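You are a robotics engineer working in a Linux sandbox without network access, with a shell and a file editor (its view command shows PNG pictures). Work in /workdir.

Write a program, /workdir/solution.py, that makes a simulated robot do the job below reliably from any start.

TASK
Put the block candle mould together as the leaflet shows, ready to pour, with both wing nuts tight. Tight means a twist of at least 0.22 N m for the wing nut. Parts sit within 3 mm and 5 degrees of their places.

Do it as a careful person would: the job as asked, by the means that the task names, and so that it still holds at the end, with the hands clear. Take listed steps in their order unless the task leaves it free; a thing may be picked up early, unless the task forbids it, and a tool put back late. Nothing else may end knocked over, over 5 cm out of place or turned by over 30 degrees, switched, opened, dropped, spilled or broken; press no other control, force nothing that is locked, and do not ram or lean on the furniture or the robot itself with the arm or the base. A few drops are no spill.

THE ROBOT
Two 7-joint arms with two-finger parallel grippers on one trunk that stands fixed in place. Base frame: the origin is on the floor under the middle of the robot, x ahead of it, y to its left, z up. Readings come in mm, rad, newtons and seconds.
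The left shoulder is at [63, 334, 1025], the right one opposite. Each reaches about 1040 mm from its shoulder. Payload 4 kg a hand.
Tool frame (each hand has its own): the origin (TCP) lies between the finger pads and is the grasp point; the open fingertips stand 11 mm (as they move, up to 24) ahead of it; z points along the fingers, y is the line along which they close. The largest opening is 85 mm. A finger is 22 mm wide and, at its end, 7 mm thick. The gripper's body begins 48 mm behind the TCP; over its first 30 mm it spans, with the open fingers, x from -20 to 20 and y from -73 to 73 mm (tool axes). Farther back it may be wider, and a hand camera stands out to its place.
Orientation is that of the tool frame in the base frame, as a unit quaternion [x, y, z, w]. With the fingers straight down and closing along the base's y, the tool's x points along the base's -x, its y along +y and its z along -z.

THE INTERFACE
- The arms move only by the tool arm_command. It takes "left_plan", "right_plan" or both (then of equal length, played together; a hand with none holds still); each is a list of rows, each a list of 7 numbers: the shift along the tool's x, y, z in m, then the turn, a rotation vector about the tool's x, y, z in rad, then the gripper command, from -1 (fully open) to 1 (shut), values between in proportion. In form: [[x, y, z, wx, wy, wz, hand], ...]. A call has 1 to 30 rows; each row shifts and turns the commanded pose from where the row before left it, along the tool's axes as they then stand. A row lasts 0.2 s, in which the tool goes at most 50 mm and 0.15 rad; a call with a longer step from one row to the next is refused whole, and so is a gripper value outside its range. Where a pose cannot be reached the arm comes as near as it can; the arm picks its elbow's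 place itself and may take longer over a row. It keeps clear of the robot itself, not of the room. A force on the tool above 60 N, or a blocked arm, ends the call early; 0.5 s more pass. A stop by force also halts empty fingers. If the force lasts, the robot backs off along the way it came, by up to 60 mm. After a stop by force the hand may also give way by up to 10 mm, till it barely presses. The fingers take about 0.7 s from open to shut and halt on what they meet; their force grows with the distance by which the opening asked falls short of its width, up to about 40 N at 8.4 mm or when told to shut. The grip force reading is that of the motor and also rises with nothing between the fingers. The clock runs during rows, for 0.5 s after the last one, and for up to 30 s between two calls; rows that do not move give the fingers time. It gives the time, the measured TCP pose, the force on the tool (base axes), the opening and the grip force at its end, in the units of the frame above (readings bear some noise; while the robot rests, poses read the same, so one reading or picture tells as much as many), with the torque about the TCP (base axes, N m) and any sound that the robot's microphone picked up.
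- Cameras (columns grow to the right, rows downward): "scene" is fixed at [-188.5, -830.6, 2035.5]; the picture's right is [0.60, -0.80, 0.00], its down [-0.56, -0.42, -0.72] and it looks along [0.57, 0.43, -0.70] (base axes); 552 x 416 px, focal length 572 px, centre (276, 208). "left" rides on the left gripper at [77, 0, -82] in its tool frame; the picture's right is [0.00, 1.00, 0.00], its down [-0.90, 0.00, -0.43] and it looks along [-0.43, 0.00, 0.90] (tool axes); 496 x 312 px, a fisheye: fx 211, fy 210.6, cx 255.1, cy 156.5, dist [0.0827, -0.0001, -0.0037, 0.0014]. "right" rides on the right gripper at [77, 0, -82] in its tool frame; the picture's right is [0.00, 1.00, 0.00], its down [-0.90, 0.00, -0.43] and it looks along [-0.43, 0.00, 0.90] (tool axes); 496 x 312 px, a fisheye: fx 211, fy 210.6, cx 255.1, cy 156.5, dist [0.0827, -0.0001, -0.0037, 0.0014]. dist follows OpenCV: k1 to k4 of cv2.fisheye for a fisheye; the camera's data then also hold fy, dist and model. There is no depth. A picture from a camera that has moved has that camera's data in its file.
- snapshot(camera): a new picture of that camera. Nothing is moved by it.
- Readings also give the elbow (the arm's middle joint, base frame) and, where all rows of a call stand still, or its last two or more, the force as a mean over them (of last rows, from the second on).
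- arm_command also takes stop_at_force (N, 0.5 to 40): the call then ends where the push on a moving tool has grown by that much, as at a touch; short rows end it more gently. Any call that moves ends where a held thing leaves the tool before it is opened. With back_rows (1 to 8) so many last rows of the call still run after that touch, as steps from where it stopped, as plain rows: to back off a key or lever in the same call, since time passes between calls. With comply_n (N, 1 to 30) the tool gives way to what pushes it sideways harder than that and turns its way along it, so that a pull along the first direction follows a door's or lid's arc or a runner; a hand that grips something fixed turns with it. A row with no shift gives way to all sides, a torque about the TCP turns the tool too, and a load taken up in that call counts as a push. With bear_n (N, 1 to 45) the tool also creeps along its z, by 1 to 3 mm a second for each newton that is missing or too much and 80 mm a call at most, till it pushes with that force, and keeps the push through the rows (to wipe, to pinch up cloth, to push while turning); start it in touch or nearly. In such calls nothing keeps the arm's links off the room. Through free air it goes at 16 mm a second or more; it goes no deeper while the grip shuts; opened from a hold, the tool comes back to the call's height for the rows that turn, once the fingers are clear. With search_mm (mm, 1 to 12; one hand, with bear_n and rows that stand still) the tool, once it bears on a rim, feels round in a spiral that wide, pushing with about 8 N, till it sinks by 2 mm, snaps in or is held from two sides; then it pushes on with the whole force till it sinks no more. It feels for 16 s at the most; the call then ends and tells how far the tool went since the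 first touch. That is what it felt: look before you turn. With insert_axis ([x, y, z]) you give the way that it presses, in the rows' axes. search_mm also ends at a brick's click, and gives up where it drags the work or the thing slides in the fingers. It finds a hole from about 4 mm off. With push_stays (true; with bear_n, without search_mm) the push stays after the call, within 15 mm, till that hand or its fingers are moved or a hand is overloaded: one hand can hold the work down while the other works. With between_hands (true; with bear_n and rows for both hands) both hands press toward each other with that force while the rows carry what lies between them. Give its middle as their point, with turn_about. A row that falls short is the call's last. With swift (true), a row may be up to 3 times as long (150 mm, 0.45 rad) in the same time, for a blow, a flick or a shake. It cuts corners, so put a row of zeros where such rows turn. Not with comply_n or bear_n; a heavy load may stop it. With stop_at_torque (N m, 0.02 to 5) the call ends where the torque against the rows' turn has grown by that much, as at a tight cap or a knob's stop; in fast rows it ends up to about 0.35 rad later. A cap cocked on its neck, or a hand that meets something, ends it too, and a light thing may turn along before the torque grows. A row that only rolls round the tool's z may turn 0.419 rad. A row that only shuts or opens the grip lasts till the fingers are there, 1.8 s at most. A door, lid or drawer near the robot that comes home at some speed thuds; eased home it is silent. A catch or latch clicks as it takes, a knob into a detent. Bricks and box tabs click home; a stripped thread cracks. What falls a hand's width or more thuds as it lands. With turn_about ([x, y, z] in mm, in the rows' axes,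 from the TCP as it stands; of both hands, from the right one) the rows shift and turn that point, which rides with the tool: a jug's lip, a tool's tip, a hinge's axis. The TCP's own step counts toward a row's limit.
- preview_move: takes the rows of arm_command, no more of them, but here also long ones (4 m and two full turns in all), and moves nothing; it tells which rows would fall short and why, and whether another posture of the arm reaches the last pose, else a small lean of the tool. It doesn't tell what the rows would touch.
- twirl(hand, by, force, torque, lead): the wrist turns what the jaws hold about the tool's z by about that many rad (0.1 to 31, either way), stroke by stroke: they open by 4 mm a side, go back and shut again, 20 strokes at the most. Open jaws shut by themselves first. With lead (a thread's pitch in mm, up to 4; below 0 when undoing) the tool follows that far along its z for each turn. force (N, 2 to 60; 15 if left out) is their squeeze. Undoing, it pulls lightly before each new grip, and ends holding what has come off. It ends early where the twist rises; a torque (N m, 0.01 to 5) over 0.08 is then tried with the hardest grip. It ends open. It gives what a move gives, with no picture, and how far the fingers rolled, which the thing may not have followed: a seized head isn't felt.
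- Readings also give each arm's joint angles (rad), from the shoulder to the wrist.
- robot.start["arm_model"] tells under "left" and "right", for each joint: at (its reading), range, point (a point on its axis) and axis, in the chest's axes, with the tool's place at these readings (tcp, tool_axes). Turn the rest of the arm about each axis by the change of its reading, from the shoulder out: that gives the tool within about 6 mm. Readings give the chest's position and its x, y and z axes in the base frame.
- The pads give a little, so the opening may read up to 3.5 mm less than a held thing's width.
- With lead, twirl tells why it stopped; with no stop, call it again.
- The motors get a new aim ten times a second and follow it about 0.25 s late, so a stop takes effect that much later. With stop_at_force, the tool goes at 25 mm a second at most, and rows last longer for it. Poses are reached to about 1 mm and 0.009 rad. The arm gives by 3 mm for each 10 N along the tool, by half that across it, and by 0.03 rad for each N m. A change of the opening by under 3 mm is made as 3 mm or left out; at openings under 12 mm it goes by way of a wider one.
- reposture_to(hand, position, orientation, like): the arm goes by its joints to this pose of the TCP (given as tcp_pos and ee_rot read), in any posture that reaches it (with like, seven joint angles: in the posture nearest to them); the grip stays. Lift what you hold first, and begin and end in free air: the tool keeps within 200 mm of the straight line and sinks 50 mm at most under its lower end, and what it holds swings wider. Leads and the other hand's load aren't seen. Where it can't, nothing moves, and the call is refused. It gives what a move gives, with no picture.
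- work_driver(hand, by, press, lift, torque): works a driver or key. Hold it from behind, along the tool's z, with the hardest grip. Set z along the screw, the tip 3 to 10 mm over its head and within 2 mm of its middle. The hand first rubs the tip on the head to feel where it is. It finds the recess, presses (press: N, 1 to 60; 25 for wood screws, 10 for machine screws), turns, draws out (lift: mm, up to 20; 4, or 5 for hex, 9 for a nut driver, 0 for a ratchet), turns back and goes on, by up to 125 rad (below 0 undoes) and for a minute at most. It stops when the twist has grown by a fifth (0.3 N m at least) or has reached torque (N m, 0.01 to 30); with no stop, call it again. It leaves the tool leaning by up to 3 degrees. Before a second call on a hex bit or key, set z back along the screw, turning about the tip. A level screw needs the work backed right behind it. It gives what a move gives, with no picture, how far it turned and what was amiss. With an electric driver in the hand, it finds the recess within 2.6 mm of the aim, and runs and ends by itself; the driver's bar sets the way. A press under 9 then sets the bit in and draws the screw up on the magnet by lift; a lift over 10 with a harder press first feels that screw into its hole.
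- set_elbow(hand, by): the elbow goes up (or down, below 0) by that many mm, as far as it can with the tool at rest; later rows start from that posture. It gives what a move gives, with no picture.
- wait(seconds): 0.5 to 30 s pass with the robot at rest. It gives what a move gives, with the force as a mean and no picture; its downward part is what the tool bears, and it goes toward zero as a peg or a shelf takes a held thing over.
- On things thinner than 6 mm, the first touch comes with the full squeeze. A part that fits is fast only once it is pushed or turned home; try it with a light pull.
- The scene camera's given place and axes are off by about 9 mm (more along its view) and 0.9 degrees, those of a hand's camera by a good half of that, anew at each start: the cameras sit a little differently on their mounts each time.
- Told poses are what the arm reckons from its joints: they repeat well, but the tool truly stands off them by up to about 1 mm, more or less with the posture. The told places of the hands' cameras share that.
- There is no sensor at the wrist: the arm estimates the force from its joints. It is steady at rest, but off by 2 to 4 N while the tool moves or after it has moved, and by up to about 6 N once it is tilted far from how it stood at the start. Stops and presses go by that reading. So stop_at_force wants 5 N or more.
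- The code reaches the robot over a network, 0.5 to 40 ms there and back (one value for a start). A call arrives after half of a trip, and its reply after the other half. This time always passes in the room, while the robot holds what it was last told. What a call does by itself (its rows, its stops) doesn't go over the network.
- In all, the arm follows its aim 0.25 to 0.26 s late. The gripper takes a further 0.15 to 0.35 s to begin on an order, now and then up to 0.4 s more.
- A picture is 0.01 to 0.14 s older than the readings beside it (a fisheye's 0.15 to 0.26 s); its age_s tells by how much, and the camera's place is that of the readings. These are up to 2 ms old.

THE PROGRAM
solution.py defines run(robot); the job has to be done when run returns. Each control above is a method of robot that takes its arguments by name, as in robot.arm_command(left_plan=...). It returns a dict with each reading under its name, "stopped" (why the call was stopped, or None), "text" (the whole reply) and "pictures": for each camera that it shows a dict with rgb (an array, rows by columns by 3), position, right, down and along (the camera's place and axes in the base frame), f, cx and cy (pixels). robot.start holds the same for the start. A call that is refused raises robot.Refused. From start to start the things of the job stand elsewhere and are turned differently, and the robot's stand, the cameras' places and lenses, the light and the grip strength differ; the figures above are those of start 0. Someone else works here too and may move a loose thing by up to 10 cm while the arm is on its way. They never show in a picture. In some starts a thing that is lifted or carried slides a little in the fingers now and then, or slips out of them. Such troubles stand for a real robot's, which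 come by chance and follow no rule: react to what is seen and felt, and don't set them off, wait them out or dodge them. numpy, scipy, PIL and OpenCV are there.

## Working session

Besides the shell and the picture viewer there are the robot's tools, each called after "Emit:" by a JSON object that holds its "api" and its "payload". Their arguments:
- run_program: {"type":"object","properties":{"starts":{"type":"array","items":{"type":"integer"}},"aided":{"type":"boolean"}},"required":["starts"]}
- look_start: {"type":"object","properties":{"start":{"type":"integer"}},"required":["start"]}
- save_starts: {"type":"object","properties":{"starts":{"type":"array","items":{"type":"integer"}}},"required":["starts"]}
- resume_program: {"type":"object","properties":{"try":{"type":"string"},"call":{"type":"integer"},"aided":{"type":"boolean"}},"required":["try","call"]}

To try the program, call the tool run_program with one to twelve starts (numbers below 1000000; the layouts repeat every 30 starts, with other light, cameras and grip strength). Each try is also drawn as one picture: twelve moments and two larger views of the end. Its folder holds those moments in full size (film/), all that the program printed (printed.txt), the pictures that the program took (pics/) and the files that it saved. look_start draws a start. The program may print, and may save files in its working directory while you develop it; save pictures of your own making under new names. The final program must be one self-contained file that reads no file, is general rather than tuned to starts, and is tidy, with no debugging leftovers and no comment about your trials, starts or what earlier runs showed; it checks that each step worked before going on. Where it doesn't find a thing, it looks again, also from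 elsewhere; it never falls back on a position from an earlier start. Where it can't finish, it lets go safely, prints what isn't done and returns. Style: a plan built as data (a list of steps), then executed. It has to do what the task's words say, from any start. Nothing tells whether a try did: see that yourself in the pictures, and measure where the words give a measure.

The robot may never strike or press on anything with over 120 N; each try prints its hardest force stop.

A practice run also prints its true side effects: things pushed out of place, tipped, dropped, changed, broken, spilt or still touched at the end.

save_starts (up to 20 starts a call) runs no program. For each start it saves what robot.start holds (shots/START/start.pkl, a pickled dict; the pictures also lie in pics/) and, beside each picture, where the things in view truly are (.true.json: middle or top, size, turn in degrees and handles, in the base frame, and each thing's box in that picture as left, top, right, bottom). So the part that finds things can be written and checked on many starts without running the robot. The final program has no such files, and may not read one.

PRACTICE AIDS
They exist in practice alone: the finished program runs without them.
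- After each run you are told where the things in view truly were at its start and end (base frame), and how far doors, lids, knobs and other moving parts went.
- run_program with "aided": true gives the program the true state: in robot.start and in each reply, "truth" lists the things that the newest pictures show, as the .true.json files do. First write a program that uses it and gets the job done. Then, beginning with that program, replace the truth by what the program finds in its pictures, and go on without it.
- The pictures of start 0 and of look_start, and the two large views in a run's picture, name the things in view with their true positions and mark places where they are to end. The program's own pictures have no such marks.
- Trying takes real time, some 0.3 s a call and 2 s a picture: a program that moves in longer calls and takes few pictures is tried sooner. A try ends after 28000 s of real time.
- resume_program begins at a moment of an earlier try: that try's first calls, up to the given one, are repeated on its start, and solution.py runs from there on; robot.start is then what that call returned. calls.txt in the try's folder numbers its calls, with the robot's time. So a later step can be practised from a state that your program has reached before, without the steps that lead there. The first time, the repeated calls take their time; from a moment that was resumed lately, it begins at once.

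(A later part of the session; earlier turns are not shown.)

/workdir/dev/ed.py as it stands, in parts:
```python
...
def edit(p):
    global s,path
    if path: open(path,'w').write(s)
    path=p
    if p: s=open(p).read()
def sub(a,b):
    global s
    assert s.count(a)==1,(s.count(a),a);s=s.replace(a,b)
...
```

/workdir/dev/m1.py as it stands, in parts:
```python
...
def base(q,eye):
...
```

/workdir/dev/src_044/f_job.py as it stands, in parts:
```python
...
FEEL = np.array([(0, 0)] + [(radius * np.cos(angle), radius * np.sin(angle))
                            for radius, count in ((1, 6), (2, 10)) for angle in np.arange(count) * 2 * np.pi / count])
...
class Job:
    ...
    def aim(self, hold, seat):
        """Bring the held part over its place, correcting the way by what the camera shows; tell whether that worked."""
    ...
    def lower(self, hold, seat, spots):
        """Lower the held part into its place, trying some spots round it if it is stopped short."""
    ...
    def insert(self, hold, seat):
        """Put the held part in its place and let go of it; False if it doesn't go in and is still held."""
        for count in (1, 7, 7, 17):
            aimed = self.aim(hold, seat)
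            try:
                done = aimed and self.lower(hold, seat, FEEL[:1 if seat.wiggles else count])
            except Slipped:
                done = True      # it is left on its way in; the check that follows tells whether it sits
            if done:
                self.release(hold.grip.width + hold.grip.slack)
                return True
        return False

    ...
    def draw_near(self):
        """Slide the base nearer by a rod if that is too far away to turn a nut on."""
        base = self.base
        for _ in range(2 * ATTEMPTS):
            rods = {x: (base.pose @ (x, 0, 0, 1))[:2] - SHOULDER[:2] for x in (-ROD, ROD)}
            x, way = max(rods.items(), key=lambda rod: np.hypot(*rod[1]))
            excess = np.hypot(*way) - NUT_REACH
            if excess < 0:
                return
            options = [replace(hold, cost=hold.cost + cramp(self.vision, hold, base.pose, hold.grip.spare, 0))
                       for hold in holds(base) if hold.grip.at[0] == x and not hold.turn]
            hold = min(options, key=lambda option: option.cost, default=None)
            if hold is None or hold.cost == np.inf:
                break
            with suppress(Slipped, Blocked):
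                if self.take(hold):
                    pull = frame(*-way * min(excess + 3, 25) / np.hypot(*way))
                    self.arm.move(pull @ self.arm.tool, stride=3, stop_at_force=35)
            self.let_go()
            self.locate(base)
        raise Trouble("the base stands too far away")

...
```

```bash
cd /workdir && cat src/c_vision.py
```

```text
# ------------------------------------------------------------------------ vision

CAMERA = frame(77, 0, -82) @ twist([0, 0, 0, 0, -25.5, 0]) @ frame(yaw=90)
CAMERA_PLAY = (6, 6, 6, 0.6, 0.6, 0.6)
ARM_PLAY = 0.35
UPRIGHT = (10, 10, 0, 0, 0, 10)
LEVELS = (0, 8, 16)  # heights of the flat things on which a part may come to stand
NUDGES = twist([(x, y, 0, 0, 0, turn) for x, y, turn in product(range(-3, 4), range(-3, 4), range(-6, 7, 2))])
CONFIRMED = 0.42     # least share of a part's edges that must show where its model has them, ...
LIKELY = 0.5         # ... that share where nothing was known of its pose, ...
SURE = 0.64          # ... and the share at which a search goes no further


def fingertip(opening):
    """How far the fingertips stand ahead of the TCP."""
    return np.sqrt(57.5 ** 2 - (opening / 2 - 5.7) ** 2) - 33


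def finger_boxes(opening):
    half, tip = opening / 2, fingertip(opening)
    rows = ((11, half, half + 7, tip - 38, tip), (11, half + 7, half + 13.5, tip - 44, tip - 6),
            (19.5, half + 1, half + 33, tip - 50, tip - 44), (19.5, half - 5, half + 33, tip - 57, tip - 50),
            (19.5, 0.55 * half + 3, half + 38, -58, tip - 57), (19.5, 0, 22, -58, -49), (19.5, 0, 71, -92, -58))
    return np.array([box(-x, x, k * y0, k * y1, z0, z1) for x, y0, y1, z0, z1 in rows for k in (1, -1)])


@dataclass(frozen=True)
class Slide:
    """A way in which a held part may have moved between the pads."""
    play: tuple              # left to the fit, as in Vision.fit
    sinkings: tuple = (0,)   # mm, and ...
    rolls: tuple = (0,)      # ... degrees about the tool's x ...
    pitches: tuple = (0,)    # ... and y, that are tried first
    credit: float = 1        # how readily it is believed


FIRM = Slide((1, 0.7, 0.5, 0.03, 0.03, 0.1))
SUNK = Slide((1, 0.7, 1, 0.03, 0.3, 0.1), np.arange(-5, 9.1, 0.5), credit=0.9)
TURNED = Slide((1.5, 0.7, 1.5, 0.3, 2, 0.5), range(-5, 10), pitches=range(-16, 17), credit=0.75)
ROLLED = Slide((1.5, 0.5, 1, 1, 0.1, 0.1), rolls=np.arange(-2, 2.1, 0.5), credit=0.85)


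@dataclass(eq=False)
class Part:
    name: str
    shape: Shape
    grips: tuple = ()
    slides: tuple = ()                     # the first may happen at any time, the others on the way
    level: float = 0                       # height over the table at which it is kept
    lift: float = 5                        # how far it must go straight up when it is taken
    soft: bool = False
    stands: bool = True                    # it can stand on its own foot ...
    reversible: bool = False               # ... and is the same upside down
    pose: Optional[np.ndarray] = None      # in the base frame; in the tool frame while it is held
    held: bool = False

    def __post_init__(self):
        self.free_shape = self.shape

    def leans(self):
        return self.pose is not None and tilt(self.pose) > 1

    @contextmanager
    def supposed(self, pose):
        """Reckon for a while as if the part were at another pose."""
        pose, self.pose = self.pose, pose
        yield
        self.pose = pose

    def middle(self, pose):
        """The pivot, for Vision.fit, at the part's middle that has the axes of the base frame."""
        return np.linalg.inv(pose) @ frame(*apply(pose, [self.shape.middle])[0])

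    def gripped(self, grip):
        """Its shape in a grip: a soft part shrinks along the line on which the fingers close."""
        if not self.soft:
            return self.shape
        axis = int(grip.yaws[0] == 0)
        scale = np.ones(6)
        scale[axis] = grip.width / np.ptp(self.shape.solids[..., axis])
        return replace(self.shape, edges=self.shape.edges * scale, solids=self.shape.solids * scale[:3])


class View:
    """A picture of the hand camera, with the tool's pose and opening when it was taken."""

    def __init__(self, picture, tool, opening):
        self.lens = {key: picture[key] for key in ("f", "fy", "cx", "cy", "dist")}
        self.image = np.asarray(picture["rgb"], np.float32)
        self.tool, self.fingers = tool, finger_boxes(opening)
        smooth = blurred(self.image, 0.7)
        across, down = (cv2.Sobel(smooth, -1, k, 1 - k, scale=1 / 8) for k in (1, 0))
        self.slopes = np.dstack([(across * across).sum(2), 2 * (across * down).sum(2), (down * down).sum(2)])

    def project(self, points):
        """Pixels of points that are given in the camera's frame."""
        lens, radius = self.lens, np.hypot(points[..., 0], points[..., 1]) + 1e-9
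        angle = np.arctan2(radius, points[..., 2]).clip(0, 1.5)
        bent = angle * np.polyval([*lens["dist"][::-1], 1], angle * angle) / radius
        return np.stack([lens["cx"] + lens["f"] * bent * points[..., 0],
                         lens["cy"] + lens["fy"] * bent * points[..., 1]], -1)

    def covers(self, pixels):
        middle = np.array([self.lens["cx"], self.lens["cy"]])
        return ((pixels > 3) & (pixels < np.array(self.image.shape[1::-1]) - 4)).all(-1) & (
            np.linalg.norm(pixels - middle, axis=-1) < 1.05 * self.lens["f"])

    def silhouette(self, pose, solid):
        """Which pixels lie on or next to a box that has some pose in the camera's frame."""
        points, mask = apply(pose, skin([solid], 20)), np.zeros(self.image.shape[:2], np.uint8)
        points = points[points[:, 2] > 0.2 * np.linalg.norm(points, axis=1)]
        if len(points):
            cv2.fillConvexPoly(mask, cv2.convexHull(np.int32(self.project(points))), 1)
        return cv2.dilate(mask, np.ones((5, 5))) > 0

    def normals(self, points, directions):
        along = self.project(points + 0.1 * directions) - self.project(points)
        length = np.linalg.norm(along, axis=-1, keepdims=True) + 1e-12
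        return along[..., ::-1] * (-1, 1) / length, length[..., 0] * 10

    def nearest_edges(self, pixels, normals, span):
        """Offset along each normal to the likeliest edge within span pixels, and its strength."""
        steps = np.arange(-span - 1, span + 1.01, 0.25)
        probes = pixels[:, None] + steps[:, None] * normals[:, None]
        profile = sum(sample(self.image, probes + k * normals[:, None, ::-1] * (-1, 1), cv2.INTER_CUBIC)
                      for k in (-1, 0, 1)) / 3
        slope, steps = np.linalg.norm(profile[:, 4:] - profile[:, :-4], axis=2), steps[3:-3]
        before, here, after = slope[:, :-2], slope[:, 1:-1], slope[:, 2:]
        merit = np.sqrt(here) * (here >= before) * (here >= after) * np.exp(-(steps / span) ** 2)
        best = np.arange(len(pixels)), merit.argmax(1)
        bend = np.minimum(before[best] - 2 * here[best] + after[best], -1e-6)
        offset = steps[best[1]] + np.clip(0.125 * (before[best] - after[best]) / bend, -0.2, 0.2)
        return offset, here[best] * (merit[best] > 0)


def blurred(image, radius):
    return cv2.GaussianBlur(np.float32(image), (0, 0), radius)


def sample(image, pixels, mode=cv2.INTER_LINEAR):
    return cv2.remap(image, pixels.astype(np.float32), None, mode, borderMode=cv2.BORDER_REPLICATE)


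class Vision:
    """Finds parts in views, and learns how the camera truly sits on the hand."""

    def __init__(self, parts):
        self.parts, self.mount, self.chance = parts, CAMERA, np.random.default_rng(0)

    def standing(self, but=None):
        return [part for part in self.parts if part is not but and part.pose is not None and not part.held]

    def room(self, points, but=None):
        """Least distance from some points to the parts that stand about."""
        return min((distance(apply(np.linalg.inv(part.pose), points), part.shape.solids)
                    for part in self.standing(but)), default=np.inf)

    def is_free(self, part, pose):
        return self.room(apply(pose, part.shape.solids.mean(1)), but=part) > 0

    def from_camera(self, view, part, pose):
        return np.linalg.inv(self.mount if part.held else view.tool @ self.mount) @ pose

    def pixels(self, view, part, pose, points):
        return view.project(apply(self.from_camera(view, part, pose), points[:, :3]))

    def in_sight(self, view, part, pose, points):
        """Which of a part's points are hidden by neither the fingers nor any part."""
        seen = self.from_camera(view, part, pose)
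        points = apply(seen, points[:, :3])
        clear = view.covers(view.project(points))
        screens = [(np.linalg.inv(self.mount), view.fingers), (seen, part.shape.solids)]
        screens += [(self.from_camera(view, other, other.pose), other.shape.solids)
                    for other in self.parts if other is not part and other.pose is not None]
        for place, solids in screens:
            back = np.linalg.inv(place)
            clear[clear] = ~screened(apply(back, points[clear]), back[:3, 3], solids)
        return clear

    def visible_edges(self, view, part, pose):
        """Points on the edges that show in a view, with the edges' normals in the picture."""
        seen = self.from_camera(view, part, pose)
        edges = part.shape.outline(np.linalg.inv(seen)[:3, 3])
        points = apply(seen, edges[:, :3])
        normals, stretch = view.normals(points, edges[:, 3:] @ seen[:3, :3].T)
        broadside = stretch * np.linalg.norm(points, axis=1) > 0.2 * view.lens["f"]
        keep = broadside & self.in_sight(view, part, pose, edges)
        return edges[keep, :3], normals[keep]

    def painted(self, view, part):
        """How strongly each pixel has the part's colour.  Brass is told from other yellow things by their places."""
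        colour = part.shape.paint(*view.image.transpose(2, 0, 1)).clip(0)
        for other in self.standing(part):
            if other.shape.paint is part.shape.paint is yellow:
                rim = np.vstack([other.shape.outside[:, :3] - (0, 0, depth) for depth in (0, 14)])
                cv2.fillConvexPoly(colour, cv2.convexHull(np.int32(self.pixels(view, other, other.pose, rim))), 0)
        return colour

    def plan_map(self, part, views, grid, height):
        """The part's colour as the views show it on a level plane; a view counts most where it looks straight down."""
        points = np.dstack([grid, np.full(grid.shape[:2], height)])
        total, weights = 0, 0
        for view in views:
            camera = view.tool @ self.mount
            seen = apply(np.linalg.inv(camera), points)
            pixels = view.project(seen)
            weight = view.covers(pixels) * ((camera[2, 3] - height) / np.linalg.norm(seen, axis=2)) ** 4
            total, weights = total + weight * sample(self.painted(view, part), pixels), weights + weight
        return np.float32(total / np.where(weights > 0.01, weights, np.nan))

    def guesses(self, part, views, area, level, count=6):
        """Free upright poses within an area (x0, x1, y0, y1) at which the part's colour pattern shows best."""
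        shape, cell = part.shape, part.shape.cell
        marks = np.vstack([shape.inside, shape.outside])[:, :3]
        signs = np.r_[[1 / len(shape.inside)] * len(shape.inside), [-1 / len(shape.outside)] * len(shape.outside)]
        radius = np.hypot(*marks.T[:2]).max()
        rim, apart = int(radius / cell) + 2, int(max(5, radius / cell / 6))
        rows, columns = int((area[1] - area[0]) / cell), int((area[3] - area[2]) / cell)
        grid = (np.dstack(np.mgrid[-rim:rows + rim, -rim:columns + rim]) * cell + (area[0], area[2]))
        heights = np.round(marks[:, 2] / 4) * 4
        maps = {z: self.plan_map(part, views, grid, TABLE + level + z) for z in set(heights)}
        best, best_yaw = np.full((rows, columns), -1, np.float32), np.zeros((rows, columns))
        for yaw in np.arange(0, shape.period, min(8, np.degrees(1.5 * cell / radius))):
            score = np.zeros_like(best)
            shifts = np.round(apply(frame(yaw=yaw), marks)[:, :2] / cell).astype(int) + rim
            for (i, j), z, sign in zip(shifts, heights, signs):
                score = cv2.scaleAdd(maps[z][i:i + rows, j:j + columns], sign, score)
            best_yaw[score > best] = yaw
            best = np.fmax(best, score)
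        found = []
        while len(found) < count and best.max() > 0.7 * shape.contrast:
            i, j = np.unravel_index(best.argmax(), best.shape)
            pose = frame(area[0] + i * cell, area[2] + j * cell, TABLE + level, best_yaw[i, j])
            best[max(i - apart, 0):i + apart + 1, max(j - apart, 0):j + apart + 1] = -1
            if self.is_free(part, pose):
                found.append(pose)
        return found

    def sweep(self, part, views, pose, poses):
        """Of some poses near one, that which puts the part's edges on those in the pictures."""
        total = np.zeros(len(poses))
        for view in views:
            points, normals = self.visible_edges(view, part, pose)
            if len(points):
                slopes = sample(view.slopes, self.pixels(view, part, poses, points))
                x, y = normals.T
                strength = np.sqrt((slopes * np.stack([x * x, x * y, y * y], 1)).sum(2).clip(0))
                total += (strength / (strength + 12)).sum(1)
        return poses[total.argmax()] if total.any() else pose

    def fit(self, part, views, pose, play, spans=(2.5, 1.5, 1.5), prior=None, pivot=np.eye(4), calibrate=False):
        """Least-squares fit of the part's edges.  play tells how far the part may be expected to
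        have shifted and turned from the prior, at the pivot.  To calibrate, the camera's mount is fitted too."""
        prior = pose if prior is None else prior
        spread = np.r_[play, np.multiply(CAMERA_PLAY, calibrate), [ARM_PLAY * (len(views) > 1)] * 3 * len(views)]
        stiffness = 1 / np.maximum(spread, 1e-4) ** 2
        for span in spans:
            rows = [self.misfits(part, view, pose, span, pivot, k, len(views)) for k, view in enumerate(views)]
            slopes, errors, trust = (np.concatenate(column) for column in zip(*rows))
            drift = np.r_[difference(prior @ pivot, pose @ pivot), difference(CAMERA, self.mount) * calibrate,
                          np.zeros(3 * len(views))]
            step = np.zeros(len(spread))
            for _ in range(8):
                weight = 4 * trust / (1 + ((errors - slopes @ step) / (0.25 * span)) ** 2)
                step = np.linalg.solve(slopes.T @ (weight[:, None] * slopes) + np.diag(stiffness),
                                       slopes.T @ (weight * errors) - stiffness * drift)
            pose = pose @ pivot @ twist(step[:6]) @ np.linalg.inv(pivot)
            if calibrate:
                self.mount = self.mount @ twist(step[6:12])
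        return pose

    def misfits(self, part, view, pose, span, pivot=np.eye(4), index=0, count=1):
        """For each edge point: how its pixel moves with the unknowns, how far off it is, and its weight."""
        points, normals = self.visible_edges(view, part, pose)
        slopes = np.zeros((len(points), 12 + 3 * count))
        if not len(points):
            return slopes, np.zeros(0), np.zeros(0)
        seen = self.from_camera(view, part, pose)
        placed = apply(seen, points)
        pixels = view.project(placed)
        errors, strength = view.nearest_edges(pixels, normals, span)
        pull = np.stack([((view.project(placed + 0.01 * e) - pixels) * normals).sum(1) * 100 for e in np.eye(3)], 1)
        own, lever = pull @ (seen @ pivot)[:3, :3], apply(np.linalg.inv(pivot), points)
        slopes[:, :12] = np.hstack([own, np.radians(np.cross(lever, own)), -pull, np.radians(np.cross(pull, placed))])
        slopes[:, 12 + 3 * index:15 + 3 * index] = pull
        return slopes, errors, np.clip((strength - 4) / 20, 0, 1)

    def hits(self, part, views, pose):
        """For each visible edge point, how well the pictures confirm it."""
        rows = [self.misfits(part, view, pose, 1.5) for view in views]
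        return np.concatenate([(np.abs(errors) < 0.8) * np.minimum(2 * trust, 1) for _, errors, trust in rows])

    def match(self, part, views, pose):
        """Share of the part's visible edges that the pictures confirm; 0 if too few are visible."""
        hits = self.hits(part, views, pose)
        return hits.mean() if len(hits) >= 12 else 0.0

    def support(self, part, views, pose):
        """How many more of the part's edge points the pictures confirm than they would by chance."""
        return max((self.hits(part, views, pose) - 1 / 3).sum(), 0)

    def colour(self, part, views, pose):
        """Mean paint on the part less that beside it, as a multiple of the least that is expected."""
        means = []
        for marks in (part.shape.inside, part.shape.outside):
            values = []
            for view in views:
                pixels = self.pixels(view, part, pose, marks)
                values.extend(sample(self.painted(view, part), pixels[None])[0][view.covers(pixels)])
            means.append(np.mean(values) if values else 0.0)
        return (means[0] - means[1]) / part.shape.contrast

    def swung(self, part, views):
        """The held pin's pose, swung about its head so that its shaft ends where it does in some views."""
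        view, head = views[-1], frame(*apply(part.pose, [(0, 0, 105)])[0])
        start, end = self.pixels(view, part, part.pose, np.array([(0, 0, 10), (0, 0, 0)]))
        along = (end - start) / np.linalg.norm(end - start)
        pitches = np.linspace(-14, 14, 113)[:, None] * (0, 0, 0, 0, -np.sign(along[1]), 0)
        poses = head @ twist(pitches) @ np.linalg.inv(head) @ part.pose          # from short to long in the picture
        if not all(self.in_sight(view, part, pose, circle(0, 1.6, 0)).any() for pose in poses[42::14]):
            return part.pose
        tips = self.pixels(view, part, poses, np.zeros((1, 3))) + 2.2 * along    # blur makes it look longer
        gain = -0.05 * np.sign(np.arange(-56, 57))
        for view in views:
            cuts = sample(blurred(view.image, 0.7), tips + np.outer(np.linspace(-3.5, 3.5, 15), (-along[1], along[0])))
            middle, sides = cuts[:, 3:-3].mean(2), cuts[:, [0, -1]].mean(2)
            ridge = np.maximum(middle.max(1) - sides.max(1), sides.min(1) - middle.min(1))
            bow = np.ptp(cuts.mean(2) - np.linspace(*sides.T, 15).T, axis=1)
            gain += (ridge / 10).clip(0, 0.4) - (2 - bow / 2.5).clip(0, 1) - 0.1
        return poses[gain.cumsum().argmax()]

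    def calibrate(self, part, close, wide):
        """Fit a part and the camera's mount together, from several starts; tell whether all the views then agree."""
        mount, options = self.mount, []
        for shift in [(0, 0, 0), *product((-5, 5), (-5, 5), (-7, 7))]:
            self.mount = mount @ frame(*shift)
            pose = frame(*(wide[0].tool @ (self.mount - mount))[:2, 3]) @ part.pose
            pose = self.fit(part, close, pose, UPRIGHT, (8, 6, 4, 3, 2), calibrate=True)
            options.append((self.match(part, close, pose), pose, self.mount))
        _, pose, self.mount = max(options, key=lambda option: option[0])
        part.pose = self.fit(part, close + wide, pose, UPRIGHT, (3, 2, 1.5, 1.5), calibrate=True)
        return min(self.match(part, views, part.pose) for views in [wide, *zip(close)]) > CONFIRMED

    def refined(self, part, views, pose):
        """A pose made exact, in the same stance, in the two nearest views; and how sure it is (0 if not at all)."""
        views = sorted(views, key=lambda view: np.hypot(*(view.tool @ self.mount - pose)[:2, 3]))[:2]
        pivot = part.middle(pose)
        pose = self.sweep(part, views, pose, pose @ pivot @ NUDGES @ np.linalg.inv(pivot))
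        pose = self.fit(part, views, pose, UPRIGHT, pivot=pivot)
        match, colour = self.match(part, views, pose), self.colour(part, views, pose) if tilt(pose) < 1 else 1
        return pose, match * colour * (match > CONFIRMED and colour > 0.7)

    def surest(self, part, views, poses):
        """The surest of some poses, made exact; None if the pictures confirm none of them."""
        pose, merit = max((self.refined(part, views, pose) for pose in poses), key=lambda pair: pair[1],
                          default=(None, 0))
        return pose if merit else None

    def find(self, part, views, area):
        """Set the pose of a part that is as it was, or stands upright within an area; tell whether it was found."""
        level = part.level if part.pose is None else part.pose[2, 3] - TABLE
        poses = [] if part.leans() else self.guesses(part, views, area, level)
        pose = self.surest(part, views, poses + ([] if part.pose is None else [part.pose]))
        if pose is None:
            return False
        if not part.leans():
            turn = heading(pose) - (-90 if part.pose is None else heading(part.pose))
            pose = pose @ frame(yaw=wrapped(turn, part.shape.period) - turn)
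            if part.shape.period == 360:
                pose = max((pose @ frame(yaw=yaw) for yaw in (0, 90, 180, 270)),
                           key=lambda turned: self.match(part, views, turned))
        part.pose = pose
        return True


class Search:
    """The search, in some views, for a part that may lie in any stance."""

    def __init__(self, vision, part, views):
        self.vision, self.part, self.views = vision, part, views
        self.cameras = [np.linalg.inv(view.tool @ vision.mount) for view in views]
        self.colours, self.edges = zip(*(self.evidence(view) for view in views))
        filling = part.shape.filling(60, vision.chance)
        self.centre = frame(*(filling.min(0) + filling.max(0)) / 2)
        self.filling = filling - self.centre[:3, 3]
        self.outline = vision.chance.permutation(part.shape.outline((200, 0, 50)))[:80, :3] - self.centre[:3, 3]
        self.radius = np.sqrt((self.filling ** 2).sum(1).mean())

    def evidence(self, view):
        """How much each pixel stands out by the part's colour, and by lying on an edge; 0 where that can't tell."""
        vision, scale = self.vision, max(2 * self.part.shape.contrast, 0.15)
        free = view.covers(np.dstack(np.indices(view.image.shape[:2])[::-1]))
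        for solid in view.fingers[:10]:
            free &= ~view.silhouette(np.linalg.inv(vision.mount), solid)
        paint, bare, known = vision.painted(view, self.part), free.copy(), np.zeros(free.shape, np.float32)
        for other in vision.standing(self.part):
            for solid in other.shape.solids[[tint in (None, self.part.shape.paint) for tint in other.shape.tints]]:
                mask = free & view.silhouette(vision.from_camera(view, other, other.pose), solid)
                if mask.any():
                    known[mask], bare[mask] = known[mask].clip(np.percentile(paint[mask], 75)), False
        table = blurred(paint * bare, 25) / (blurred(bare, 25) + 1e-3)
        colour = np.tanh((paint - np.maximum(table, known)) / scale - 0.5)
        alike = ((known - np.median(paint[bare])) / (2 * scale)).clip(0, 1)
        edge = 1 - 12 / (12 + np.sqrt(view.slopes[..., 0] + view.slopes[..., 2]))
        return np.maximum(colour, colour * (1 - alike)) * free, (edge - blurred(edge, 5)) * free

    def spots(self, area, count):
        """The free points over an area at which the views agree most on the part's colour."""
        grid = np.mgrid[area[0]:area[1]:4, area[2]:area[3]:4, TABLE + 5:TABLE + 150:5]
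        points = grid.reshape(3, len(grid[0]), -1).transpose(1, 2, 0)
        scores = sum(np.sqrt(sample(blurred(colour.clip(0), 0.6 * self.radius), view.project(apply(camera, points))))
                     for view, camera, colour in zip(self.views, self.cameras, self.colours))
        found = []
        for _ in range(10 * count):
            point = points[np.unravel_index(scores.argmax(), scores.shape)]
            taken = self.vision.room(point[None], but=self.part) < 3
            scores[np.linalg.norm(points - point, axis=2) < self.radius * (2 - taken) + 10] = 0
            found += [] if taken else [point]
            if len(found) == count:
                break
        return found

    def leads(self, area):
        """Points that are worth a closer look: where the part seems to stand upright, and where its colour shows."""
        vision, part = self.vision, self.part
        pose = vision.surest(part, self.views, vision.guesses(part, self.views, area, part.level))
        return ([] if pose is None else [(pose @ self.centre)[:3, 3]]) + self.spots(area, 3)

    def scores(self, poses, blur):
        """How well some poses of the part's centre fill the coloured pixels and lie on edges."""
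        total = 0
        for view, camera, colour, edge in zip(self.views, self.cameras, self.colours, self.edges):
            seen = camera @ poses.reshape(-1, 4, 4)
            pixels = view.project(apply(seen, self.filling))
            spread = pixels - pixels.mean(1, keepdims=True)
            size = np.sqrt(np.linalg.det(spread.transpose(0, 2, 1) @ spread)) / len(self.filling)
            size *= (np.linalg.norm(seen[:, :3, 3], axis=1) / view.lens["f"] / self.radius) ** 2
            total += 3 * size * sample(blurred(colour, blur), pixels).mean(1)
            total += 2 * sample(blurred(edge, blur), view.project(apply(seen, self.outline))).mean(1)
        return total.reshape(poses.shape[:-2])

    def jitters(self, count, spread):
        return twist(np.vstack([np.zeros(6), self.vision.chance.normal(0, spread, (count, 6)) * (3, 3, 3, 8, 8, 8)]))

    def stances(self, spot):
        """The likeliest poses of the centre near a spot: the best of many at random, all unlike, then bettered."""
        chance, period = self.vision.chance, self.part.shape.period
        turns = Rotation.from_quat(chance.normal(size=(6000, 4))).as_rotvec(degrees=True)
        poses = twist(np.hstack([chance.normal(spot, 0.2 * self.radius, (6000, 3)), turns]))
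        scores, kept = self.scores(poses, 1.5), []
        for _ in range(16):
            kept.append(poses[scores.argmax()])
            along, _, up = (poses[:, :3, :3] * kept[-1][:3, :3]).sum(1).T
            scores[(up > 0.87) & ((period == ROUND) | ((along if period == 360 else abs(along)) > 0.8))] = -np.inf
        kept = np.array(kept)
        for spread, blur in ((1, 1.5), (0.7, 1.2), (0.5, 1), (0.35, 0.8), (0.2, 0.6)):
            poses = kept[:, None] @ self.jitters(200, spread)
            kept = poses[np.arange(len(kept)), self.scores(poses, blur).argmax(1)]
        return kept

    def fitted(self, centre):
        """The part's exact pose near one of its centre, and its merit."""
        vision, part, views, back = self.vision, self.part, self.views, np.linalg.inv(self.centre)
        pose = centre @ back
        for spread in (0.5, 0.25):
            pose = vision.sweep(part, views, pose, pose @ self.centre @ self.jitters(400, spread) @ back)
        pose = vision.fit(part, views, pose, (5, 5, 5, 10, 10, 10), pivot=self.centre)
        score = max(self.scores(pose @ self.centre, 0.6), 0.3)
        return pose, score * vision.support(part, views, pose) * vision.is_free(part, pose)

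    def rested(self, pose):
        """The pose in its plainest form: exactly upright if it nearly is, and not rolled if the part is round."""
        vision, shape = self.vision, self.part.shape
        if self.part.reversible and tilt(pose) > 90:
            pose = pose @ frame(*shape.middle) @ twist([0, 0, 0, 180, 0, 0]) @ frame(*-shape.middle)
        if shape.period == ROUND:
            pose = pose @ frame(yaw=np.degrees(np.arctan2(pose[2, 1], pose[2, 0])))
        upright = straightened(pose, shape.middle)
        upright[2, 3] = TABLE + min((self.part.level, *LEVELS), key=lambda z: abs(TABLE + z - upright[2, 3]))
        near = shape.shift(pose, upright) < 4
        upright = vision.refined(self.part, self.views, upright)[0]
        upright = vision.fit(self.part, self.views, upright, UPRIGHT)
        gain = vision.match(self.part, self.views, pose) - vision.match(self.part, self.views, upright)
        return upright if near or tilt(pose) < 20 and gain < 0.03 else pose

    def best(self, area):
        """The part's likeliest pose within an area, and the share of its edges that the pictures confirm."""
        vision, part = self.vision, self.part
        starts = [pose for spot in self.spots(area, 2) for pose in self.stances(spot)]
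        starts = sorted(starts, key=lambda pose: -self.scores(pose, 0.6))[:12]
        starts += [pose @ self.centre for pose in vision.guesses(part, self.views, area, part.level, 2)]
        pose, merit = max(map(self.fitted, starts), key=lambda pair: pair[1], default=(None, 0))
        return (self.rested(pose), vision.match(part, self.views, pose)) if merit else (None, 0)
```

```bash
cd /workdir && cat dev/ed.py; PYTHONPATH=dev python3 - <<'E'
from ed import *
edit('src/f_job.py')
sub('''min(excess + 3, 25) / np.hypot(*way))''','''min(excess + 10, 25) / np.hypot(*way))    # some 5 mm go into the arm's give''')
sub('''            aimed = self.aim(hold, seat)
            try:
                done = aimed and self.lower(hold, seat, FEEL[:1 if seat.wiggles else count])
            except Slipped:
                done = True      # it is left on its way in; the check that follows tells whether it sits
''','''            try:
                done = self.aim(hold, seat) and self.lower(hold, seat, FEEL[:1 if seat.wiggles else count])
            except Slipped:
                if np.hypot(*(self.arm.tool @ hold.part.pose - self.base.pose @ hold.place)[:2, 3]) > 25:
                    raise
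                done = True      # it has left the fingers over its place; the check that follows tells whether it sits
''')
edit(None)
E
awk 'length>120' src/*.py; for s in 61 63 66 83; do echo "#### $s"; grep -n "INJECT\|FAILED" runs/045_start$s/log.txt | head -6; done
```

```text
"""tiny editor: edit(path); sub(a,b); between(a,b,new); edit(None) saves"""
path=None
def edit(p):
    global s,path
    if path: open(path,'w').write(s)
    path=p
    if p: s=open(p).read()
def sub(a,b):
    global s
    assert s.count(a)==1,(s.count(a),a);s=s.replace(a,b)
def between(a,b,new):
    global s
    i=s.index(a);j=s.index(b,i) if b else len(s);s=s[:i]+new+s[j:]
#### 61
99:       INJECT half moved [ -53. -267.  156.]
157: FAILED 3 the half can't be found
952: FAILED 4 the half can't be brought to its place
989: FAILED 5 there is no room to take the wide band
1015:           INJECT narrow band moved [ -54. -218.  219.]
1158: FAILED 6 the base can't be found
#### 63
58:       INJECT seal moved [ -31. -170.  156.]
206:       INJECT half moved [  -2. -327.   43.]
358: FAILED 3 the base can't be found
442: FAILED 4 the half can't be found
460:           INJECT wide band moved [  85. -143.  200.]
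510: FAILED 5 the base can't be found
#### 66
65:       INJECT seal moved [ -14. -150.   43.]
153:       INJECT half moved [  67. -364.   42.]
196:       INJECT wide band moved [  58. -147.  157.]
837: FAILED 5 the base can't be found
877: FAILED 6 the base can't be found
906:       INJECT bridge moved [ 62. 228. 127.]
#### 83
164:       INJECT half moved [ -11. -354.   42.]
228: FAILED 4 the half can't be found
660: FAILED 5 the base can't be found
701: FAILED 6 the base can't be found
906: FAILED 8 there is no room to take the bridge
925:           INJECT nut moved [-150.  399.  209.]
```

```bash
cd /workdir && cat src/b_shapes.py
```

```text
# ------------------------------------------------------------------------ shapes
# An edge is a set of rows (x, y, z, and the edge's direction there).  A shape's origin
# is at its foot, and its x runs along the line of the two rods when it is in place.

ROD = 58.0       # from the middle of the base to each rod
POUR = 13.3      # from the middle of the bridge to the hole for the funnel
ROUND = 1        # the period of a round shape


def line(*corners, spacing=3.0):
    rows = []
    for a, b in zip(np.array(corners[:-1], float), np.array(corners[1:], float)):
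        length = np.linalg.norm(b - a)
        count = int(np.clip(round(length / spacing), 1, 24))
        along = 0.06 + 0.88 * (np.arange(count)[:, None] + 0.5) / count
        rows.append(np.hstack([a + (b - a) * along, np.tile((b - a) / length, (count, 1))]))
    return np.vstack(rows)


def oblong(x, y, z, spacing=3.0):
    return line((x, y, z), (-x, y, z), (-x, -y, z), (x, -y, z), (x, y, z), spacing=spacing)


def bracket(x, y, z):
    return line((0, y, z), (x, y, z), (x, -y, z), (0, -y, z))


def circle(x, radius, z):
    angle = np.linspace(0, 2 * np.pi, int(np.clip(3 * radius, 8, 40)), endpoint=False)
    cos, sin, zero = np.cos(angle), np.sin(angle), 0 * angle
    return np.stack([x + radius * cos, radius * sin, z + zero, -sin, cos, zero], 1)


def walls(x, y, wall, z0, z1, x0=None):
    """The four walls of a ring, or the three of a half that begins at x0."""
    start = -x if x0 is None else x0
    ends = [box(k * x, k * (x - wall), -y, y, z0, z1) for k in ((1, -1) if x0 is None else (1,))]
    return ends + [box(start, x, k * y, k * (y - wall), z0, z1) for k in (1, -1)]


def column(x, radius, z0, z1):
    wide, narrow = 0.92 * radius, 0.39 * radius
    return [box(x - wide, x + wide, -narrow, narrow, z0, z1), box(x - narrow, x + narrow, -wide, wide, z0, z1),
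            box(x - 0.7 * radius, x + 0.7 * radius, -0.7 * radius, 0.7 * radius, z0, z1)]


def red(r, g, b):
    return (r - np.maximum(g, b)) / (r + 25)


def blue(r, g, b):
    return (b - r) / (b + 25)


def yellow(r, g, b):
    return (np.minimum(r, g) - b - 0.7 * np.abs(r - g)) / (g + 25)


def purple(r, g, b):
    return (np.minimum(r, b) - g) / (b + 25)


def wood(r, g, b):
    return (r - b / 2) / 255


def pale(r, g, b):
    return np.sqrt(np.minimum(np.minimum(r, g), b) / 255)


def dark(r, g, b):
    return 1 - r / 255


@dataclass
class Shape:
    edges: list              # sharp edges
    solids: list             # boxes that fill it
    paint: Callable          # how strongly a pixel has its colour
    inside: list             # points that show this colour from above ...
    outside: list            # ... and points beside them that don't
    contrast: float          # least difference in paint between the two
    period: float = 180      # it looks the same after this turn
    posts: tuple = ()        # upright cones (x, foot, its radius, top, its radius) that show an outline
    cell: float = 1.5        # step of the search for it
    tints: tuple = ()        # the paints of the first solids, if not that of the whole; None may look like any

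    def __post_init__(self):
        self.edges, self.inside, self.outside = (np.vstack(rows) for rows in (self.edges, self.inside, self.outside))
        self.solids = np.array(self.solids)
        self.tints += (self.paint,) * (len(self.solids) - len(self.tints))
        self.middle = (self.solids.min((0, 1)) + self.solids.max((0, 1))) / 2

    def filling(self, count, chance):
        """Points all through the coloured solids."""
        low, high = self.solids[[tint is self.paint for tint in self.tints]].transpose(1, 0, 2)
        chosen = chance.choice(len(low), count, p=(high - low).prod(1) / (high - low).prod(1).sum())
        return chance.uniform(low[chosen], high[chosen])

    def shift(self, one, other):
        """The farthest that any of it moves between two poses."""
        return np.linalg.norm(apply(one - other, self.edges[:, :3]), axis=1).max()

    def outline(self, eye):
        """The sharp edges, and the sides of the posts as they are seen from the eye."""
        rows = [self.edges]
        for x, foot, lower, top, upper in self.posts:
            touch = (lower + (upper - lower) * (eye[2] - foot) / (top - foot)) / np.hypot(eye[1], eye[0] - x)
            for sign in (1, -1) * int(abs(touch) < 1):
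                angle = np.arctan2(eye[1], eye[0] - x) + sign * np.arccos(touch)
                ends = [(x + r * np.cos(angle), r * np.sin(angle), z) for z, r in ((foot, lower), (top, upper))]
                rows.append(line(*ends, spacing=4))
        return np.vstack(rows)

    def joined(self, other, pose, landmark):
        """This shape with another fixed on it; a landmark is the colour pattern by which both are found."""
        corners = apply(pose, [list(product(*solid.T)) for solid in other.solids])
        edges = np.hstack([apply(pose, other.edges[:, :3]), other.edges[:, 3:] @ pose[:3, :3].T])
        both = replace(self, edges=[self.edges, edges], tints=self.tints + other.tints,
                       solids=[*self.solids, *np.stack([corners.min(1), corners.max(1)], 1)])
        if landmark:
            both.paint, both.contrast = other.paint, other.contrast / 2
            both.inside, both.outside = apply(pose, other.inside[:, :3]), apply(pose, other.outside[:, :3])
        return both


def base_shape():
    rods = (-ROD, ROD)
    return Shape(
        edges=[oblong(85, 55, 15.5, 7), oblong(18.2, 13.2, 32), oblong(19.7, 14.7, 29.6), oblong(19.7, 14.7, 16),
               oblong(4.75, 4.75, 32), *(circle(x, 6, 110) for x in rods)],
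        solids=[box(-85, 85, -55, 55, 0, 15.5), box(-19.7, 19.7, -14.7, 14.7, 0, 29.6),
                box(-18.2, 18.2, -13.2, 13.2, 0, 32),
                *(b for x in rods for b in column(x, 6, 0, 110) + column(x, 3, 110, 133))],
        posts=[p for x in rods for p in ((x, 16, 6, 110, 6), (x, 110, 3, 132, 3))],
        paint=pale, contrast=0.15, tints=(None,),
        inside=[oblong(16, 11, 32, 6), *(circle(x, 1.5, 132) for x in rods)],
        outside=[oblong(25, 20, 32, 8), *(circle(x, 9, 132)[::3] for x in rods)])


def seal_shape():
    return Shape(edges=[oblong(32, 27, 0), oblong(32, 27, 11.6), oblong(29.2, 24.2, 11.6),
                        oblong(20.5, 15.5, 0), oblong(20.5, 15.5, 4)],
                 solids=walls(32, 27, 2.8, 0, 11.6) + walls(32, 27, 11.5, 0, 4), paint=red, contrast=0.15,
                 inside=[oblong(29, 24, 8, 6), oblong(24, 19, 8, 8)],
                 outside=[oblong(37, 32, 8, 7), oblong(15, 10, 8, 6)])


def half_shape():
    edges, solids, foot = [bracket(20.2, 15.2, 0), bracket(20.2, 15.2, 90)], [], 0
    for x, y, top in ((28.5, 23.5, 27.2), (26, 21, 61), (23, 18, 89.5)):
        edges += [bracket(x, y, foot), bracket(x, y, top)]
        edges += [line((a, k * b, foot), (a, k * b, top), spacing=6)
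                  for a, b in ((x, y), (0, y), (0, 15.2)) for k in (1, -1)]
        solids += walls(x, y, y - 15.2, 0, top, x0=0)
        foot = top + 0.9
    return Shape(edges, solids, paint=pale, contrast=0.1, period=360, cell=1.0,
                 inside=[bracket(21.6, 16.6, 90)], outside=[bracket(17.6, 12.6, 90), bracket(25.6, 20.6, 90)[::2]])


def band_shape(x, y, paint):
    return Shape(edges=[oblong(x - k, y - k, z) for k in (0, 4) for z in (0, 14)], solids=walls(x, y, 4, 0, 14),
                 paint=paint, contrast=0.12, inside=[oblong(x - 2, y - 2, 13, 5)],
                 outside=[oblong(x + 6, y + 6, 13, 8), oblong(x - 11, y - 11, 13, 8)])


def bridge_shape():
    return Shape(
        edges=[oblong(72, 12, 10, 4), oblong(72, 12, 0, 6), circle(-ROD, 3.6, 10), circle(ROD, 3.6, 10),
               circle(0, 1.85, 10), circle(POUR, 4.5, 10)],
        solids=[box(-72, 72, -12, 12, 0, 10)], paint=dark, contrast=0.15, period=360,
        inside=[oblong(68, 8, 10, 8)], outside=[oblong(78, 18, 10, 8)])


def nut_shape():
    wing = ((5.5, 10), (13, 21), (16, 21), (18, 18), (17.5, 13), (7, 3))
    return Shape(
        edges=[circle(0, 6.8, 10), circle(0, 3, 10), circle(0, 7, 0),
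               *(line(*((k * x, y, z) for x, z in wing)) for k in (1, -1) for y in (1.5, -1.5))],
        solids=column(0, 7, 0, 10) + [box(k * a, k * b, -1.5, 1.5, z0, z1) for k in (1, -1)
                                      for a, b, z0, z1 in ((7, 10, 6, 12), (10, 13, 9, 16.5), (13, 16.5, 12.5, 20.5))],
        posts=[(0, 0, 7, 10, 7)], paint=yellow, contrast=0.04, cell=1.0,
        inside=[circle(0, 5.5, 9), *(line((k * 8, 0, 10), (k * 17, 0, 18), spacing=1.5) for k in (1, -1))],
        outside=[circle(0, 12, 9)[np.abs(circle(0, 12, 9)[:, 1]) > 6]])


def pin_shape():
    return Shape(edges=[circle(0, 5.3, 112.5), circle(0, 5.5, 97), circle(0, 1.5, 0), circle(0, 1.6, 0)],
                 solids=column(0, 1.4, 0.5, 97) + column(0, 5.5, 97, 112.5),
                 posts=[(0, 97, 5.5, 112, 5.5), (0, 0, 1.5, 97, 1.5)],
                 paint=yellow, contrast=0.08, period=ROUND, cell=1.0, tints=(pale,) * 3,
                 inside=[circle(0, 3.5, 110), circle(0, 3.5, 102)], outside=[circle(0, 12, 106)])


def funnel_shape():
    return Shape(edges=[circle(0, 22, 67), circle(0, 22, 57), circle(0, 6, 15), circle(0, 4, 0)],
                 solids=column(0, 22, 57, 67) + column(0, 13, 46, 57) + column(0, 4, 0, 46),
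                 posts=[(0, 0, 4, 35, 4), (0, 35, 4, 57, 22), (0, 57, 22, 67, 22)],
                 paint=purple, contrast=0.1, period=ROUND,
                 inside=[circle(0, 19, 66), circle(0, 10, 66)], outside=[circle(0, 26, 66)])


def leaflet_shape():
    def across(x, z):
        return x, 0.51 * z, z
    return Shape(edges=[line(across(-210, 130), across(-210, 2), across(210, 2), across(210, 130), spacing=10)],
                 solids=[box(-210, 210, 0.51 * z + 5, 190, z, z + 10) for z in range(0, 270, 10)],
                 paint=pale, contrast=0.1, period=360, cell=3.0, tints=(None,) * 27,
                 inside=[line(across(-204, 60), across(-204, 8), across(204, 8), across(204, 60), spacing=25)],
                 outside=[line((-220, 30, 60), (-220, -10, 8), (220, -10, 8), (220, 30, 60), spacing=25)])


def rack_shape():
    return Shape(edges=[oblong(100, 100, 8, 10), oblong(95, 20, 44, 10) + (0, 70, 0, 0, 0, 0)],
                 solids=[box(-100, 100, -100, 100, 0, 7.5), box(-95, 95, 50, 90, 0, 43.5),
                         *(box(x - 3, x + 3, -90, -50, 0, 15.5) for x in (-40, 40))],
                 paint=wood, contrast=0.15, period=360, cell=3.0, tints=(None,) * 4,
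                 inside=[line((94, 40, 8), (94, -94, 8), (-94, -94, 8), (-94, 40, 8), spacing=20)],
                 outside=[line((107, 40, 8), (107, -107, 8), (-107, -107, 8), (-107, 40, 8), spacing=20)])
```

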